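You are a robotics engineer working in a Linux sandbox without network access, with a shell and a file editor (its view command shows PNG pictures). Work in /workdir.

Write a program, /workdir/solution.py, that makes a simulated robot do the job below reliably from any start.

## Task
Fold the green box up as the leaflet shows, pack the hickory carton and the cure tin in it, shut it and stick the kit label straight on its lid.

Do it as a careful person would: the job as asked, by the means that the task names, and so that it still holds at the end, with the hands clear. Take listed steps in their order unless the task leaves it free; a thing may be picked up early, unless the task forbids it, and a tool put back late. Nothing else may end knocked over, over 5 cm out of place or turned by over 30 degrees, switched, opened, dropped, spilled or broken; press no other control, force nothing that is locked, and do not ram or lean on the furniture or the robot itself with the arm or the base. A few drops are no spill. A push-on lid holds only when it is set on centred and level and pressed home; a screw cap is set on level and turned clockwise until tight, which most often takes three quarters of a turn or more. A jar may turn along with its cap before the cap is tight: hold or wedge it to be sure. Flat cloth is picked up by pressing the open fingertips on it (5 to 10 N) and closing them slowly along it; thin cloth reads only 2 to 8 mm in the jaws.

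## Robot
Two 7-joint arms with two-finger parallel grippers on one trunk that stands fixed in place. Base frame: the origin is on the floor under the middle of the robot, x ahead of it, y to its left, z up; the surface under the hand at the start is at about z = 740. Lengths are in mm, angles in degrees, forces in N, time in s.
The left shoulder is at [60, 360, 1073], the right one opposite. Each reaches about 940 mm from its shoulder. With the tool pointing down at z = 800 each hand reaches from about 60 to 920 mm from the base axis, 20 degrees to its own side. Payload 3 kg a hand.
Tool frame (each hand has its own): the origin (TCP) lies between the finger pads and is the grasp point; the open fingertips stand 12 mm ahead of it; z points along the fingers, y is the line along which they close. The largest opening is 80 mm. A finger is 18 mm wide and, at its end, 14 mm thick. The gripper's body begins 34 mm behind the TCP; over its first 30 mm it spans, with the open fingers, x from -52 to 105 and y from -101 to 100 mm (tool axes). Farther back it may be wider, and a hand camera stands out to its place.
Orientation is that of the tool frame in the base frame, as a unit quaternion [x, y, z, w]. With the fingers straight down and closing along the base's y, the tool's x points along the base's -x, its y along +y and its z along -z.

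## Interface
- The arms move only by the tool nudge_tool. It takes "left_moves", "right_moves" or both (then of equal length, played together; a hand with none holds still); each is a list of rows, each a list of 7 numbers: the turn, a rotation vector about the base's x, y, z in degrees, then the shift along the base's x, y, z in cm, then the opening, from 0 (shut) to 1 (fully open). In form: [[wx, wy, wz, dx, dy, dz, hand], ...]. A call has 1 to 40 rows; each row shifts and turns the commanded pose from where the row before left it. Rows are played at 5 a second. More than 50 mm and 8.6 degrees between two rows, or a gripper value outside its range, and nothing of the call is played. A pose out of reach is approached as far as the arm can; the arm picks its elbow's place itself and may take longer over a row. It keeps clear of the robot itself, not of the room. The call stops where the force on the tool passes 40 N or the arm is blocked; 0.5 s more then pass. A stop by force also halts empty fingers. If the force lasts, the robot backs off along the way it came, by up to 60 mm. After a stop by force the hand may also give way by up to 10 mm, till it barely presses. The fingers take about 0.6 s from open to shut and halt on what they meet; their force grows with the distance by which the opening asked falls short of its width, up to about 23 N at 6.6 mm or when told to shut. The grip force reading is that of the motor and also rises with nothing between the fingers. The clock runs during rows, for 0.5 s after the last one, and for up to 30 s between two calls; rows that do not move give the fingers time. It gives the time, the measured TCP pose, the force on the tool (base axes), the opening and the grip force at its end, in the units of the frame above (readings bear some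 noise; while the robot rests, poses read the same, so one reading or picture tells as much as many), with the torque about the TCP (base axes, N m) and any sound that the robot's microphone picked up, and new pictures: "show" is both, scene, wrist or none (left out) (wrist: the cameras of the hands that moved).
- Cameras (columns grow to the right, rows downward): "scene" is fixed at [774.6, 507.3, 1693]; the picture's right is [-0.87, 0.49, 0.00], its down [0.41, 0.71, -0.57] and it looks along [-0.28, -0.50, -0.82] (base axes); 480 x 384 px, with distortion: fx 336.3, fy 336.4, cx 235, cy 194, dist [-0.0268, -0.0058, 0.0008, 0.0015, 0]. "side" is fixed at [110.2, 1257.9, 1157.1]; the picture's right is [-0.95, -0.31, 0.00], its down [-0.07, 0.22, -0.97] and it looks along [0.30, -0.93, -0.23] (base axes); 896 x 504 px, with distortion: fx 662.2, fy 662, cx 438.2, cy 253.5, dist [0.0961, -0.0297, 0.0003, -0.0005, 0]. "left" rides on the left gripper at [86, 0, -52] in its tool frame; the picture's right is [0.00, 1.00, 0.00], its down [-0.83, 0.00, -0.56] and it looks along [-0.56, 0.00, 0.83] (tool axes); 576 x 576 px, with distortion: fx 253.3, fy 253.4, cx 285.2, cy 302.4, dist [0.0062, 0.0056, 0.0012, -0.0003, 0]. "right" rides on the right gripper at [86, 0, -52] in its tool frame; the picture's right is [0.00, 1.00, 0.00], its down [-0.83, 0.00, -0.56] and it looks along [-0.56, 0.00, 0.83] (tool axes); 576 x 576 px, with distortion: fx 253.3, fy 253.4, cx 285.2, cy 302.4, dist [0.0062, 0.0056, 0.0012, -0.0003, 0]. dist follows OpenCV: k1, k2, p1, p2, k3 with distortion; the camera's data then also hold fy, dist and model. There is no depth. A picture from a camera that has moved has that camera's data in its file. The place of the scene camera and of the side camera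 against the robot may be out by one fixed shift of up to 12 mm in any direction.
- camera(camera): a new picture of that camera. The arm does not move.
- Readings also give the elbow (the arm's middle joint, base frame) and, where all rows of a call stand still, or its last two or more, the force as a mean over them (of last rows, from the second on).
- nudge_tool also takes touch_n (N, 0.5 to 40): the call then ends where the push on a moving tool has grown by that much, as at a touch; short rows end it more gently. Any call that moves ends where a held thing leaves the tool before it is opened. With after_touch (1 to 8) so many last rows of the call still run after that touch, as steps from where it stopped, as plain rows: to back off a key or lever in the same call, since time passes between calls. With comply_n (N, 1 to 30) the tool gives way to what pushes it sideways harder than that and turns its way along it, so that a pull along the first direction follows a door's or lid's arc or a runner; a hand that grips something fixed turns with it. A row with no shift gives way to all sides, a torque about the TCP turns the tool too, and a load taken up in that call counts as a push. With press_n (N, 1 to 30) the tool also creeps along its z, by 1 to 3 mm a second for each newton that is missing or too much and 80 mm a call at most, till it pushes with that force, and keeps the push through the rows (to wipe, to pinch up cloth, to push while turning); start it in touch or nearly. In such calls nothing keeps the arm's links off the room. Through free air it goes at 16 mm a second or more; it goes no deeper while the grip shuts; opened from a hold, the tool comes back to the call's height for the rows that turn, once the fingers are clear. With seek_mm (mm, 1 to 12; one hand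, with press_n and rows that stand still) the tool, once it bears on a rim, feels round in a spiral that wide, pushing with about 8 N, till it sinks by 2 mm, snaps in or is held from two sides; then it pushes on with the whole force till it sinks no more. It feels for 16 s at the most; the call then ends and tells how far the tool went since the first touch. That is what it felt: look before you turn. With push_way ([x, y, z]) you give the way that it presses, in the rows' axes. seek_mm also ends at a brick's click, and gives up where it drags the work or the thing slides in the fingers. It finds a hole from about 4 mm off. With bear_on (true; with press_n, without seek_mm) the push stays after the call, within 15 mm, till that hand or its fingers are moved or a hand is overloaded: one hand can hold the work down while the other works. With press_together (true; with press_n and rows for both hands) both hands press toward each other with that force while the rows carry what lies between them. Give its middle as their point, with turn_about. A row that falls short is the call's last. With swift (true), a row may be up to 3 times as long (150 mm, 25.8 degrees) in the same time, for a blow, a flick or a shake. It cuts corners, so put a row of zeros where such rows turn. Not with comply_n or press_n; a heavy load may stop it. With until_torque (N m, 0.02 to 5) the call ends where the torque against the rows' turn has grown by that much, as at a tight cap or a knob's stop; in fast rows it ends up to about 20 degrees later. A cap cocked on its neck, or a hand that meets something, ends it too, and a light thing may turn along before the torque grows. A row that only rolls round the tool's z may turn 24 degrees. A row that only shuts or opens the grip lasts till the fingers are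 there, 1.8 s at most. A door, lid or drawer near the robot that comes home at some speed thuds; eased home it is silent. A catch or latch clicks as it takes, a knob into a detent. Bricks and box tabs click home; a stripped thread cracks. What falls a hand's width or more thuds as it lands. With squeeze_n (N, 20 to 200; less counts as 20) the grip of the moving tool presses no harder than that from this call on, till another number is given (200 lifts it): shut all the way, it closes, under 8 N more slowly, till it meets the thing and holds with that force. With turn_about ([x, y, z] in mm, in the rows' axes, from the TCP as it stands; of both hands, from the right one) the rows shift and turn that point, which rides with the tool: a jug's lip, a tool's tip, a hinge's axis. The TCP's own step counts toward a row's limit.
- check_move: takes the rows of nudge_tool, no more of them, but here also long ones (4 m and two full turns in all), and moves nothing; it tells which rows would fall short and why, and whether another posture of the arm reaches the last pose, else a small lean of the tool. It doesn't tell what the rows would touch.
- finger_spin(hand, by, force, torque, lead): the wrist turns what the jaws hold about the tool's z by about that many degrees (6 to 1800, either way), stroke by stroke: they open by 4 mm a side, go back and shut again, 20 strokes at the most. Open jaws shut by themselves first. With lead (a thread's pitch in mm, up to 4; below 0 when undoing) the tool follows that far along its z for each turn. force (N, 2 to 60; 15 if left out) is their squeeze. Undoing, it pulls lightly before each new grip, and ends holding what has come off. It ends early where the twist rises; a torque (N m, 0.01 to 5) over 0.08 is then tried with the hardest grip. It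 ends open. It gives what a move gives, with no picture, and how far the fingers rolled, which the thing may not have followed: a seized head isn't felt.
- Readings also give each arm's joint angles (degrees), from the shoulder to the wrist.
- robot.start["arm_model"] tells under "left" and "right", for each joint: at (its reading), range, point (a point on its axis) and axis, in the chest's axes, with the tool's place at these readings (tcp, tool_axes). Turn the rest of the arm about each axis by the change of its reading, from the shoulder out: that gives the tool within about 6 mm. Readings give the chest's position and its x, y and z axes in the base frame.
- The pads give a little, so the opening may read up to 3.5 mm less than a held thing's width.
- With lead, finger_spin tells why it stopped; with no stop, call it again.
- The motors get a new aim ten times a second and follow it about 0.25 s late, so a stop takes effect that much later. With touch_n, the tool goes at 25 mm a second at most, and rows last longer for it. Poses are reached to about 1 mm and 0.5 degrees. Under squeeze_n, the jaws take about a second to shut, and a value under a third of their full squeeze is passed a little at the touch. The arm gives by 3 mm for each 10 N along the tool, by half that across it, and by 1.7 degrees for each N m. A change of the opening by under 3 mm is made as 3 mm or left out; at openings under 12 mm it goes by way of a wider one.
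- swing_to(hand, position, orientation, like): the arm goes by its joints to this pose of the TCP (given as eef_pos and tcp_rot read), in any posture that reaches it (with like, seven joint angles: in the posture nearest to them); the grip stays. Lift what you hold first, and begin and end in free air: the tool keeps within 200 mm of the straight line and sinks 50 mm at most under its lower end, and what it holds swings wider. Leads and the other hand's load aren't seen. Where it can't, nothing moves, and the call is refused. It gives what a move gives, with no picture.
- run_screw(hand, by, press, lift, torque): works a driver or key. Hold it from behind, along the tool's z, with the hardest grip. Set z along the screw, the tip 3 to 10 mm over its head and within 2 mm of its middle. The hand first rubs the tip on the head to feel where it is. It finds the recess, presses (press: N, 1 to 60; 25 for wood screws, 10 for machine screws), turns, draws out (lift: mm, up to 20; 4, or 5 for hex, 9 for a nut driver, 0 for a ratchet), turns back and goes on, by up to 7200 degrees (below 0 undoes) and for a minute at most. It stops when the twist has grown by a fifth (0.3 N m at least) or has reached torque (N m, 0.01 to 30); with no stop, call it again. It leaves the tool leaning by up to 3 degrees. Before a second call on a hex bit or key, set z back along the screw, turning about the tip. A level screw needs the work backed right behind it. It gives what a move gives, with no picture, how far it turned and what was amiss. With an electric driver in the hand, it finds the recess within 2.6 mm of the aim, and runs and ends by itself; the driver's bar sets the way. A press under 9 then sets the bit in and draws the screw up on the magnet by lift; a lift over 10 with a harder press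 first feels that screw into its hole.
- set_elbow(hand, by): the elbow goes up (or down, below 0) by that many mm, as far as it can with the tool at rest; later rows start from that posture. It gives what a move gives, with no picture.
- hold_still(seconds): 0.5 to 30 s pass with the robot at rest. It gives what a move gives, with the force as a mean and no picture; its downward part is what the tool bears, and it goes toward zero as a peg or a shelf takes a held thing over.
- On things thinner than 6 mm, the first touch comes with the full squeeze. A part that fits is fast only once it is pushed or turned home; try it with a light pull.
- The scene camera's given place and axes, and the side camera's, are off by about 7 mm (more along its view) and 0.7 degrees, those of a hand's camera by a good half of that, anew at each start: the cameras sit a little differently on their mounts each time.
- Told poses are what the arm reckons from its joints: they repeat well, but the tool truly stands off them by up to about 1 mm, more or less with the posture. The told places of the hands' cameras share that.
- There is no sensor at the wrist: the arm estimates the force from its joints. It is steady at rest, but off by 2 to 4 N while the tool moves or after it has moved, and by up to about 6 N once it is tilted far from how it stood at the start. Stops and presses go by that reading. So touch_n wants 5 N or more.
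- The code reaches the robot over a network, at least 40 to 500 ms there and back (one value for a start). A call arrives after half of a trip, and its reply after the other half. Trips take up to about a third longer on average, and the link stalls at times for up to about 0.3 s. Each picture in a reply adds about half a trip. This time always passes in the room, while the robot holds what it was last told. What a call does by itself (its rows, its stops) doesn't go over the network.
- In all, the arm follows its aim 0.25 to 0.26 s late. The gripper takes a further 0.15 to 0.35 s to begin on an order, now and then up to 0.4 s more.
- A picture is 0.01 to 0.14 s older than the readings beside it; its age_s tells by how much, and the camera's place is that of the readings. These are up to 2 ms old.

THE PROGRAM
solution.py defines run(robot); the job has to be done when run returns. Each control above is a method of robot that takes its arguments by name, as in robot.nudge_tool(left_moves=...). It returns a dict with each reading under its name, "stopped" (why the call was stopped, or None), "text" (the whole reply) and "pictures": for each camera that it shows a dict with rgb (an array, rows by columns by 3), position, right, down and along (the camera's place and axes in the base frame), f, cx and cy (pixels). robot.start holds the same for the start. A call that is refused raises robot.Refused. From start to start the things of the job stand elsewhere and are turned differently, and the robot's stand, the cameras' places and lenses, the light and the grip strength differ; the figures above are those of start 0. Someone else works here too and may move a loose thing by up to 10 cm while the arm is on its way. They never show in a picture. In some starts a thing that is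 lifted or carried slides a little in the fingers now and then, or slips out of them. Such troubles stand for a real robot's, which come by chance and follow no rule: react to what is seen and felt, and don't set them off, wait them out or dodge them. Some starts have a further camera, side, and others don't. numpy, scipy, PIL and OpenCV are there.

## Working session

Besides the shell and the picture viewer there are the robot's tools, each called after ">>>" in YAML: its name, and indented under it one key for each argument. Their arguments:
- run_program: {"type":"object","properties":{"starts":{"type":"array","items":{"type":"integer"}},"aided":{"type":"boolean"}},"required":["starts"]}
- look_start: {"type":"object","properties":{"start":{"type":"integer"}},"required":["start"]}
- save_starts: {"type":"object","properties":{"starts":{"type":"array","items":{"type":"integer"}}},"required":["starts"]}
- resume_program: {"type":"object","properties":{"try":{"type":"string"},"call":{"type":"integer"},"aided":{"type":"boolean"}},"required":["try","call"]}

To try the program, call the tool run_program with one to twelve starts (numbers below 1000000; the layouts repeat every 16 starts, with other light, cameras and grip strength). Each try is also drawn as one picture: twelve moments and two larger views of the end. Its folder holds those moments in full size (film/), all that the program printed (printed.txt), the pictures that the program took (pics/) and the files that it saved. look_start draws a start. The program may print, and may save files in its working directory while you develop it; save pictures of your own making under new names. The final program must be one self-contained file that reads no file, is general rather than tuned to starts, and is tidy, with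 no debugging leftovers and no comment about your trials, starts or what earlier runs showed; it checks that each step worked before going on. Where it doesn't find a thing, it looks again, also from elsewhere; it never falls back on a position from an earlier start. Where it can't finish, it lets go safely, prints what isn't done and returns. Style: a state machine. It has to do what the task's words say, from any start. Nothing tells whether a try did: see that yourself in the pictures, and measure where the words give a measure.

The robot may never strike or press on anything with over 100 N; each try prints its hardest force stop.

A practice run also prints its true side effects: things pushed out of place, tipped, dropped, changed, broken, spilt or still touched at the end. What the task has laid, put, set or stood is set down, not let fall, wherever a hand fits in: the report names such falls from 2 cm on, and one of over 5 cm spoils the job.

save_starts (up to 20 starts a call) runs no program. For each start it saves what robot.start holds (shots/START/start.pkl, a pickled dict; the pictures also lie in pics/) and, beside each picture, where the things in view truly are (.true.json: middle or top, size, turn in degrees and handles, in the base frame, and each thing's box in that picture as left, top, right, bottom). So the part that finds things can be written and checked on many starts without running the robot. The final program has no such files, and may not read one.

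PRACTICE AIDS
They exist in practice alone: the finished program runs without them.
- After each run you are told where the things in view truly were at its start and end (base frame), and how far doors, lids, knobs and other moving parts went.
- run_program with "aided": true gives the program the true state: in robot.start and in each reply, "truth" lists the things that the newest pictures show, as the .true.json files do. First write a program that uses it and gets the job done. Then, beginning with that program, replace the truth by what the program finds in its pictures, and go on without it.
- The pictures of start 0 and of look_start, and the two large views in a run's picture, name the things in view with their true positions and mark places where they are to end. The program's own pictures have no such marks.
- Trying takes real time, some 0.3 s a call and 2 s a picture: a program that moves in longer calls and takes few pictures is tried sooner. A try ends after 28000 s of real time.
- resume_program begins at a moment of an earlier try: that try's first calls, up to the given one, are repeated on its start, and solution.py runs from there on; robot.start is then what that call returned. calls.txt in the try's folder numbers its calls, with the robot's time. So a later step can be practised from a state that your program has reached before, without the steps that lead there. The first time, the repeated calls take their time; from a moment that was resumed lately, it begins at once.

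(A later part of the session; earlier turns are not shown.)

>>> run_program:
  starts: [0,2,5,11]
  aided: true

```text
start 0: the program ran to its end; ended at 63 s after 17 calls; force stops 0; side effects: ck label is still touched; picture: runs/109_start0/film.png
truly, at the start (base frame, mm): green box middle [406.0, 74.0, 741.0], turned -97.0 degrees; hickory carton middle [616.0, 306.0, 750.0], turned -112.0 degrees; green box inside top [410.0, 73.0, 743.0], turned -97.0 degrees; cure tin middle [514.0, 432.0, 750.0], turned -70.0 degrees; kit label middle [393.0, -383.0, 815.0], turned -61.0 degrees; green box right lid wing middle [587.0, -72.0, 741.0], turned to 0.0 degrees (shut 90.0, open 0.0); green box right back ear middle [486.0, -73.0, 741.0], turned to 0.0 degrees (shut 90.0, open 0.0); green box left inner wall middle [434.0, 284.0, 741.0], turned to 0.0 degrees (shut 90.0, open 0.0); green box lid middle [601.0, 48.0, 741.0], turned to -0.0 degrees (shut 90.0, open 0.0); green box tuck flap middle [694.0, 36.0, 741.0], turned to -0.0 degrees (shut 90.0, open 0.0); green box left wall top middle [429.0, 249.0, 741.0], turned to 0.0 degrees (shut 90.0, open 0.0); green box back wall middle [505.0, 61.0, 741.0], turned to -0.0 degrees (shut 90.0, open 0.0); green box right wall top middle [383.0, -102.0, 741.0], turned to 0.0 degrees (shut 90.0, open 0.0); green box right outer wall middle [388.0, -66.0, 741.0], turned to 0.0 degrees (shut 90.0, open 0.0); green box right inner wall middle [379.0, -137.0, 741.0], turned to 0.0 degrees (shut 90.0, open 0.0); crisp maple rasher middle [528.0, 710.0, 815.0], turned 0.0 degrees
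truly, at the end (base frame, mm): green box middle [406.0, 74.0, 741.0], turned -97.0 degrees; hickory carton middle [616.0, 306.0, 750.0], turned -112.0 degrees; green box inside top [410.0, 73.0, 743.0], turned -97.0 degrees; cure tin middle [514.0, 432.0, 750.0], turned -70.0 degrees; kit label middle [523.0, 9.0, 912.0], turned -70.0 degrees; green box back wall middle [505.0, 61.0, 741.0], turned to -0.0 degrees (shut 90.0, open 0.0); green box right back ear middle [486.0, -73.0, 741.0], turned to 0.0 degrees (shut 90.0, open 0.0); green box lid middle [601.0, 48.0, 741.0], turned to -0.0 degrees (shut 90.0, open 0.0); green box right lid wing middle [587.0, -72.0, 741.0], turned to 0.0 degrees (shut 90.0, open 0.0); green box right outer wall middle [388.0, -66.0, 741.0], turned to 0.0 degrees (shut 90.0, open 0.0); green box right wall top middle [383.0, -102.0, 741.0], turned to 0.0 degrees (shut 90.0, open 0.0); green box right inner wall middle [379.0, -137.0, 741.0], turned to 0.0 degrees (shut 90.0, open 0.0); green box left back ear middle [521.0, 195.0, 741.0], turned to 0.0 degrees (shut 90.0, open 0.0); green box tuck flap middle [694.0, 36.0, 741.0], turned to -0.0 degrees (shut 90.0, open 0.0); green box left lid wing middle [618.0, 169.0, 741.0], turned to 0.0 degrees (shut 90.0, open 0.0); green box front wall middle [308.0, 87.0, 741.0], turned to 0.0 degrees (shut 90.0, open 0.0)
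truly, parts that move: green box right lid wing turns from 90 (shut) to 0 (open) degrees: 0 at the start, 0 to 0 on the way, 0 at the end; green box right back ear turns from 90 (shut) to 0 (open) degrees: 0 at the start, 0 to 0 on the way, 0 at the end; green box left inner wall turns from 90 (shut) to 0 (open) degrees: 0 at the start, 0 to 0 on the way, 0 at the end; green box lid turns from 90 (shut) to 0 (open) degrees: -0 at the start, -0 to -0 on the way, -0 at the end; green box tuck flap turns from 90 (shut) to 0 (open) degrees: -0 at the start, -0 to -0 on the way, -0 at the end; green box left wall top turns from 90 (shut) to 0 (open) degrees: 0 at the start, 0 to 0 on the way, 0 at the end; green box back wall turns from 90 (shut) to 0 (open) degrees: -0 at the start, -0 to -0 on the way, -0 at the end; green box right wall top turns from 90 (shut) to 0 (open) degrees: 0 at the start, 0 to 0 on the way, 0 at the end

start 2: the program ran to its end; ended at 60 s after 17 calls; force stops 0; side effects: ck label is still touched; picture: runs/109_start2/film.png
truly, at the start (base frame, mm): green box middle [398.0, 124.0, 741.0], turned -126.0 degrees; hickory carton middle [592.0, 424.0, 750.0], turned 120.0 degrees; green box inside top [401.0, 121.0, 743.0], turned -126.0 degrees; cure tin middle [334.0, 430.0, 750.0], turned -97.0 degrees; kit label middle [327.0, -272.0, 815.0], turned -113.0 degrees; green box lid middle [556.0, 7.0, 741.0], turned to -0.0 degrees (shut 90.0, open 0.0); green box left lid wing middle [629.0, 104.0, 741.0], turned to 0.0 degrees (shut 90.0, open 0.0); green box back wall middle [478.0, 65.0, 741.0], turned to -0.0 degrees (shut 90.0, open 0.0); green box tuck flap middle [631.0, -48.0, 741.0], turned to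 -0.0 degrees (shut 90.0, open 0.0); green box left back ear middle [556.0, 174.0, 741.0], turned to 0.0 degrees (shut 90.0, open 0.0); green box right lid wing middle [485.0, -91.0, 741.0], turned to 0.0 degrees (shut 90.0, open 0.0); green box left inner wall middle [523.0, 295.0, 741.0], turned to 0.0 degrees (shut 90.0, open 0.0); green box left wall top middle [503.0, 266.0, 741.0], turned to 0.0 degrees (shut 90.0, open 0.0); green box left front ear middle [399.0, 290.0, 741.0], turned to -0.0 degrees (shut 90.0, open 0.0); green box right back ear middle [396.0, -43.0, 741.0], turned to 0.0 degrees (shut 90.0, open 0.0); green box left outer wall middle [481.0, 237.0, 741.0], turned to 0.0 degrees (shut 90.0, open 0.0)
truly, at the end (base frame, mm): green box middle [398.0, 124.0, 741.0], turned -126.0 degrees; hickory carton middle [592.0, 424.0, 750.0], turned 120.0 degrees; green box inside top [401.0, 121.0, 743.0], turned -126.0 degrees; cure tin middle [334.0, 430.0, 750.0], turned -97.0 degrees; kit label middle [492.0, 8.0, 915.0], turned -70.0 degrees; green box back wall middle [478.0, 65.0, 741.0], turned to -0.0 degrees (shut 90.0, open 0.0); green box lid middle [556.0, 7.0, 741.0], turned to -0.0 degrees (shut 90.0, open 0.0); green box right back ear middle [396.0, -43.0, 741.0], turned to 0.0 degrees (shut 90.0, open 0.0); green box right lid wing middle [485.0, -91.0, 741.0], turned to 0.0 degrees (shut 90.0, open 0.0); green box tuck flap middle [631.0, -48.0, 741.0], turned to -0.0 degrees (shut 90.0, open 0.0); green box right outer wall middle [314.0, 10.0, 741.0], turned to 0.0 degrees (shut 90.0, open 0.0); green box right wall top middle [293.0, -19.0, 741.0], turned to 0.0 degrees (shut 90.0, open 0.0); label feeder middle [351.0, -282.0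, 777.0], turned -113.0 degrees; green box left lid wing middle [629.0, 104.0, 741.0], turned to 0.0 degrees (shut 90.0, open 0.0); green box left back ear middle [556.0, 174.0, 741.0], turned to 0.0 degrees (shut 90.0, open 0.0); green box right inner wall middle [272.0, -47.0, 741.0], turned to 0.0 degrees (shut 90.0, open 0.0)
truly, parts that move: green box lid turns from 90 (shut) to 0 (open) degrees: -0 at the start, -0 to -0 on the way, -0 at the end; green box left lid wing turns from 90 (shut) to 0 (open) degrees: 0 at the start, 0 to 0 on the way, 0 at the end; green box back wall turns from 90 (shut) to 0 (open) degrees: -0 at the start, -0 to -0 on the way, -0 at the end; green box tuck flap turns from 90 (shut) to 0 (open) degrees: -0 at the start, -0 to -0 on the way, -0 at the end; green box left back ear turns from 90 (shut) to 0 (open) degrees: 0 at the start, 0 to 0 on the way, 0 at the end; green box right lid wing turns from 90 (shut) to 0 (open) degrees: 0 at the start, 0 to 0 on the way, 0 at the end; green box left inner wall turns from 90 (shut) to 0 (open) degrees: 0 at the start, 0 to 0 on the way, 0 at the end; green box left wall top turns from 90 (shut) to 0 (open) degrees: 0 at the start, 0 to 0 on the way, 0 at the end

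start 5: the program ran to its end; ended at 59 s after 17 calls; force stops 0; side effects: ck label is still touched; picture: runs/109_start5/film.png
truly, at the start (base frame, mm): green box middle [469.0, 20.0, 741.0], turned -125.0 degrees; hickory carton middle [438.0, 367.0, 750.0], turned -105.0 degrees; green box inside top [472.0, 18.0, 743.0], turned -125.0 degrees; cure tin middle [692.0, 287.0, 750.0], turned -97.0 degrees; kit label middle [367.0, -332.0, 815.0], turned -78.0 degrees; green box left front ear middle [466.0, 187.0, 741.0], turned to -0.0 degrees (shut 90.0, open 0.0); green box right lid wing middle [562.0, -193.0, 741.0], turned to 0.0 degrees (shut 90.0, open 0.0); green box left inner wall middle [591.0, 194.0, 741.0], turned to 0.0 degrees (shut 90.0, open 0.0); green box lid middle [630.0, -92.0, 741.0], turned to -0.0 degrees (shut 90.0, open 0.0); green box left wall top middle [570.0, 165.0, 741.0], turned to 0.0 degrees (shut 90.0, open 0.0); green box right back ear middle [472.0, -146.0, 741.0], turned to 0.0 degrees (shut 90.0, open 0.0); green box left outer wall middle [550.0, 136.0, 741.0], turned to 0.0 degrees (shut 90.0, open 0.0); green box tuck flap middle [707.0, -146.0, 741.0], turned to -0.0 degrees (shut 90.0, open 0.0); green box back wall middle [550.0, -37.0, 741.0], turned to -0.0 degrees (shut 90.0, open 0.0); green box front wall middle [388.0, 77.0, 741.0], turned to 0.0 degrees (shut 90.0, open 0.0); label feeder middle [393.0, -326.0, 777.0], turned -78.0 degrees
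truly, at the end (base frame, mm): green box middle [469.0, 20.0, 741.0], turned -125.0 degrees; hickory carton middle [438.0, 367.0, 750.0], turned -105.0 degrees; green box inside top [472.0, 18.0, 743.0], turned -125.0 degrees; cure tin middle [692.0, 287.0, 750.0], turned -97.0 degrees; kit label middle [521.0, 8.0, 913.0], turned -70.0 degrees; green box right lid wing middle [562.0, -193.0, 741.0], turned to 0.0 degrees (shut 90.0, open 0.0); green box back wall middle [550.0, -37.0, 741.0], turned to -0.0 degrees (shut 90.0, open 0.0); green box lid middle [630.0, -92.0, 741.0], turned to -0.0 degrees (shut 90.0, open 0.0); green box right back ear middle [472.0, -146.0, 741.0], turned to 0.0 degrees (shut 90.0, open 0.0); green box front wall middle [388.0, 77.0, 741.0], turned to 0.0 degrees (shut 90.0, open 0.0); green box tuck flap middle [707.0, -146.0, 741.0], turned to -0.0 degrees (shut 90.0, open 0.0); green box right outer wall middle [388.0, -95.0, 741.0], turned to 0.0 degrees (shut 90.0, open 0.0); green box left outer wall middle [550.0, 136.0, 741.0], turned to 0.0 degrees (shut 90.0, open 0.0); green box left back ear middle [626.0, 75.0, 741.0], turned to 0.0 degrees (shut 90.0, open 0.0); green box right wall top middle [368.0, -125.0, 741.0], turned to 0.0 degrees (shut 90.0, open 0.0); green box left wall top middle [570.0, 165.0, 741.0], turned to 0.0 degrees (shut 90.0, open 0.0)
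truly, parts that move: green box left front ear turns from 90 (shut) to 0 (open) degrees: -0 at the start, -0 to -0 on the way, -0 at the end; green box right lid wing turns from 90 (shut) to 0 (open) degrees: 0 at the start, 0 to 0 on the way, 0 at the end; green box left inner wall turns from 90 (shut) to 0 (open) degrees: 0 at the start, 0 to 0 on the way, 0 at the end; green box lid turns from 90 (shut) to 0 (open) degrees: -0 at the start, -0 to -0 on the way, -0 at the end; green box left wall top turns from 90 (shut) to 0 (open) degrees: 0 at the start, 0 to 0 on the way, 0 at the end; green box right back ear turns from 90 (shut) to 0 (open) degrees: 0 at the start, 0 to 0 on the way, 0 at the end; green box left outer wall turns from 90 (shut) to 0 (open) degrees: 0 at the start, 0 to 0 on the way, 0 at the end; green box tuck flap turns from 90 (shut) to 0 (open) degrees: -0 at the start, -0 to -0 on the way, -0 at the end

start 11: the program ran to its end; ended at 45 s after 15 calls; force stops 0; side effects: ck label is still touched; picture: runs/109_start11/film.png
truly, at the start (base frame, mm): green box middle [464.0, -93.0, 741.0], turned -114.0 degrees; hickory carton middle [402.0, 269.0, 750.0], turned 119.0 degrees; green box inside top [467.0, -95.0, 743.0], turned -114.0 degrees; cure tin middle [523.0, 375.0, 750.0], turned -172.0 degrees; kit label middle [452.0, -461.0, 815.0], turned -85.0 degrees; green box right lid wing middle [594.0, -285.0, 741.0], turned to 0.0 degrees (shut 90.0, open 0.0); green box right back ear middle [498.0, -257.0, 741.0], turned to 0.0 degrees (shut 90.0, open 0.0); green box lid middle [643.0, -174.0, 741.0], turned to -0.0 degrees (shut 90.0, open 0.0); green box back wall middle [554.0, -134.0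, 741.0], turned to -0.0 degrees (shut 90.0, open 0.0); green box left inner wall middle [551.0, 100.0, 741.0], turned to 0.0 degrees (shut 90.0, open 0.0); green box tuck flap middle [728.0, -213.0, 741.0], turned to -0.0 degrees (shut 90.0, open 0.0); green box right outer wall middle [406.0, -222.0, 741.0], turned to 0.0 degrees (shut 90.0, open 0.0); green box left wall top middle [536.0, 68.0, 741.0], turned to 0.0 degrees (shut 90.0, open 0.0); green box right wall top middle [391.0, -255.0, 741.0], turned to 0.0 degrees (shut 90.0, open 0.0); label feeder middle [478.0, -459.0, 777.0], turned -85.0 degrees; green box right inner wall middle [377.0, -287.0, 741.0], turned to 0.0 degrees (shut 90.0, open 0.0)
truly, at the end (base frame, mm): green box middle [464.0, -93.0, 741.0], turned -114.0 degrees; hickory carton middle [402.0, 269.0, 750.0], turned 119.0 degrees; green box inside top [467.0, -95.0, 743.0], turned -114.0 degrees; cure tin middle [523.0, 375.0, 750.0], turned -172.0 degrees; kit label middle [517.0, 31.0, 912.0], turned -90.0 degrees; green box left outer wall middle [522.0, 35.0, 741.0], turned to 0.0 degrees (shut 90.0, open 0.0); green box left wall top middle [536.0, 68.0, 741.0], turned to 0.0 degrees (shut 90.0, open 0.0); green box left front ear middle [430.0, 70.0, 741.0], turned to -0.0 degrees (shut 90.0, open 0.0); green box left inner wall middle [551.0, 100.0, 741.0], turned to 0.0 degrees (shut 90.0, open 0.0); green box left back ear middle [608.0, -11.0, 741.0], turned to 0.0 degrees (shut 90.0, open 0.0); green box front wall middle [374.0, -53.0, 741.0], turned to 0.0 degrees (shut 90.0, open 0.0); green box back wall middle [554.0, -134.0, 741.0], turned to -0.0 degrees (shut 90.0, open 0.0); green box left lid wing middle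 [694.0, -64.0, 741.0], turned to 0.0 degrees (shut 90.0, open 0.0); green box lid middle [643.0, -174.0, 741.0], turned to -0.0 degrees (shut 90.0, open 0.0); green box right outer wall middle [406.0, -222.0, 741.0], turned to 0.0 degrees (shut 90.0, open 0.0); green box right front ear middle [319.0, -176.0, 741.0], turned to -0.0 degrees (shut 90.0, open 0.0)
truly, parts that move: green box right lid wing turns from 90 (shut) to 0 (open) degrees: 0 at the start, 0 to 0 on the way, 0 at the end; green box right back ear turns from 90 (shut) to 0 (open) degrees: 0 at the start, 0 to 0 on the way, 0 at the end; green box lid turns from 90 (shut) to 0 (open) degrees: -0 at the start, -0 to -0 on the way, -0 at the end; green box back wall turns from 90 (shut) to 0 (open) degrees: -0 at the start, -0 to -0 on the way, -0 at the end; green box left inner wall turns from 90 (shut) to 0 (open) degrees: 0 at the start, 0 to 0 on the way, 0 at the end; green box tuck flap turns from 90 (shut) to 0 (open) degrees: -0 at the start, -0 to -0 on the way, -0 at the end; green box right outer wall turns from 90 (shut) to 0 (open) degrees: 0 at the start, 0 to 0 on the way, 0 at the end; green box left wall top turns from 90 (shut) to 0 (open) degrees: 0 at the start, 0 to 0 on the way, 0 at the end
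```

```bash
cd /workdir && for s in 0 2 5 11; do grep -E "peel_label|LABEL|HAND|face" runs/109_start$s/log.txt | cut -c1-170 | sed -E 's/## .*label/label/' | tail -8; done
```

```text
  #8 peel_label:1346 t=32 | l[-0.0 -29.0 110.0] F[0 -1 1] g80.2 label[1.0 1.9 75.0] y0.3 t0
  #9 peel_label:1347 t=34 | l[-0.3 -16.4 71.1] F[1 -3 -1] g80.2 label[1.0 1.9 75.0] y0.3 t0
  #10 peel_label:1348 t=38 | l[0.0 11.3 96.3] F[1 -2 -1] g80.2 label[0.5 13.6 93.0] y0.3 t0
  #11 peel_label:1349 t=41 | l[1.2 -27.8 88.7] F[1 -0 2] g0.4 label[0.9 10.0 94.0] y0.3 t0
  #12 peel_label:1350 t=42 | l[-0.1 -24.2 101.9] F[3 -2 -1] g0.4 label[0.1 12.7 100.0] y0.3 t20
  #13 peel_label:1351 t=45 | l[-0.5 -12.6 139.8] F[0 -1 -1] g0.4 label[-0.7 15.4 119.0] y0.3 t52
  #14 peel_label:1352 t=48 | l[30.0 -0.5 204.8] F[-0 -2 -1] g0.4 label[30.1 0.9 172.0] y0.3 t90
LABEL [18 18 172] 0.0 55 [76.0, 114.0, 0.0]
  #8 peel_label:1346 t=32 | l[0.3 -28.6 109.9] F[-2 -0 -0] g80.0 label[-1.0 -2.5 75.0] y0.5 t0
  #9 peel_label:1347 t=34 | l[0.3 -17.3 71.1] F[-0 -0 -2] g80.0 label[-1.0 -2.5 75.0] y0.5 t0
  #10 peel_label:1348 t=37 | l[-0.8 11.3 96.2] F[-2 -1 -2] g80.0 label[-1.0 15.0 91.0] y-0.5 t0
  #11 peel_label:1349 t=40 | l[-0.1 -28.8 87.4] F[-2 0 -2] g0.5 label[-0.9 7.3 94.0] y-0.5 t1
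  #12 peel_label:1350 t=42 | l[-0.1 -23.4 104.2] F[-1 -0 -1] g0.5 label[-1.2 10.5 102.0] y-0.5 t27
  #13 peel_label:1351 t=45 | l[0.7 -12.8 139.3] F[-0 0 -3] g0.5 label[-0.7 11.8 120.0] y-0.5 t54
  #14 peel_label:1352 t=47 | l[30.0 -0.2 205.5] F[-1 1 -1] g0.5 label[28.6 -0.5 175.0] y-0.5 t90
LABEL [18 16 175] 0.0 55 [76.0, 114.0, 0.0]
  #8 peel_label:1346 t=30 | l[0.2 -29.1 110.3] F[0 -0 -1] g79.9 label[-0.3 -0.6 75.0] y-0.1 t0
  #9 peel_label:1347 t=33 | l[0.2 -16.5 71.0] F[-0 1 -2] g79.9 label[-0.3 -0.6 75.0] y-0.1 t0
  #10 peel_label:1348 t=36 | l[-0.9 10.7 96.6] F[-0 -0 -2] g79.9 label[-0.9 10.8 93.0] y-0.1 t0
  #11 peel_label:1349 t=39 | l[0.7 -28.3 87.3] F[-1 -1 1] g0.3 label[-0.3 8.6 94.0] y-0.1 t0
  #12 peel_label:1350 t=41 | l[-0.9 -23.1 103.0] F[0 -1 -2] g0.3 label[-1.7 11.9 102.0] y-0.1 t24
  #13 peel_label:1351 t=43 | l[0.7 -11.8 140.5] F[0 -0 -2] g0.3 label[-0.5 12.7 120.0] y-0.1 t57
  #14 peel_label:1352 t=46 | l[29.9 -0.8 204.1] F[-1 0 -1] g0.3 label[29.3 -0.9 173.0] y-0.1 t90
LABEL [19 17 173] 0.0 55 [76.0, 114.0, 0.0]
  #6 peel_label:1346 t=21 | r[-0.3 -28.5 108.9] F[-1 1 1] g80.0 J[13 -17 -5 140 -2 57 10][15 -3 -26 167 28 4 -134] label[0.0 0.0 75.0] y0.2 t0
  #7 peel_label:1347 t=22 | r[0.4 -17.2 71.8] F[-0 1 1] g80.0 J[13 -17 -5 140 -2 57 10][18 9 -22 157 73 5 -170] label[0.0 0.0 75.0] y0.2 t0
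  #8 peel_label:1348 t=26 | r[-0.7 11.3 96.3] F[0 0 -0] g80.0 J[13 -17 -5 140 -2 57 10][24 6 -30 157 47 8 -147] label[0.4 17.0 91.0] y0.2 t0
  #9 peel_label:1349 t=29 | r[0.1 -27.7 88.6] F[-2 3 4] g0.5 J[13 -17 -5 140 -2 57 10][20 4 -26 162 61 4 -161] label[-0.2 9.1 94.0] y0.2 t1
  #10 peel_label:1350 t=30 | r[0.3 -24.1 102.6] F[-2 2 -1] g0.5 J[13 -16 -5 140 -2 57 10][20 -1 -30 165 39 4 -143] label[-0.1 11.1 101.0] y0.2 t22
  #11 peel_label:1351 t=32 | r[-0.1 -12.4 139.5] F[-0 2 -1] g0.5 J[13 -17 -5 140 -2 57 10][6 -9 -22 165 6 11 -117] label[0.1 13.0 120.0] y0.2 t54
  #12 peel_label:1352 t=34 | r[-30.1 0.3 205.2] F[1 0 -0] g0.5 label[-30.1 -0.5 173.0] y0.2 t90
LABEL [19 17 172] 0.0 55 [76.0, 114.0, 0.0]
```

```bash
cd /workdir && ls runs/109_start2/film; cat dev/mont.py; grep peel_label runs/106_start13/log.txt | cut -c1-250 | sed -E 's/## .*label/label/'
```

```text
00_0s.png
01_6s.png
02_12s.png
03_19s.png
04_27s.png
05_34s.png
06_34s.png
07_40s.png
08_47s.png
09_54s.png
10_60s.png
11_60s.png
import sys, glob
from PIL import Image, ImageDraw
# usage: mont.py cols size files...
cols=int(sys.argv[1]); sz=int(sys.argv[2]); fs=sys.argv[3:]
ims=[]
for f in fs:
    crop=None
    if '@' in f: f,c=f.split('@'); crop=tuple(map(int,c.split(',')))
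    im=Image.open(f).convert('RGB')
    if crop: im=im.crop(crop)
    k=sz/im.size[0]; im=im.resize((sz,int(im.size[1]*k)),Image.LANCZOS)
    ImageDraw.Draw(im).text((3,3),f.split('/')[-1][:-4],fill=(255,255,0)); ims.append(im)
rows=[ims[i:i+cols] for i in range(0,len(ims),cols)]
H=[max(i.size[1] for i in r) for r in rows]
W=Image.new('RGB',(sz*min(cols,len(ims)),sum(H))); y=0
for r,h in zip(rows,H):
    for i,im in enumerate(r): W.paste(im,(i*sz,y))
    y+=h
W.save('/workdir/tmp/a.png')
  #308 peel_label:1331 t=821 | r[0.3 -28.4 69.6] F[-0 0 2] g55.6 J[-9 1 9 112 21 68 -98][-8 30 19 131 24 -3 -134] label[0.4 0.1 75.0] y0.4 t0
  #309 peel_label:1332 t=825 | r[-0.1 -0.4 98.9] F[-1 -1 1] g55.6 J[-9 1 9 112 21 68 -99][-3 28 15 127 23 2 -131] label[0.8 9.9 92.0] y0.4 t0
  #310 peel_label:1334 t=828 | r[0.1 -25.9 87.5] F[-2 2 3] g0.4 J[-9 1 9 112 21 68 -99][-8 27 19 132 23 -1 -133] label[0.8 9.9 92.0] y0.4 t0
  #311 peel_label:1335 t=830 | r[-0.4 -21.4 103.3] F[-1 1 2] g0.4 J[-9 1 9 112 21 68 -99][-5 25 17 131 26 1 -134] label[-0.1 12.6 100.0] y0.4 t25
  #312 peel_label:1336 t=832 | r[-0.2 -9.5 140.1] F[-1 1 1] g0.4 J[-9 1 9 112 21 68 -99][-1 20 12 130 23 6 -129] label[0.8 14.4 119.0] y-0.6 t52
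  #313 peel_label:1337 t=835 | r[0.1 -0.8 220.3] F[-1 0 0] g0.4 label[0.8 -1.3 188.0] y-0.6 t90
```

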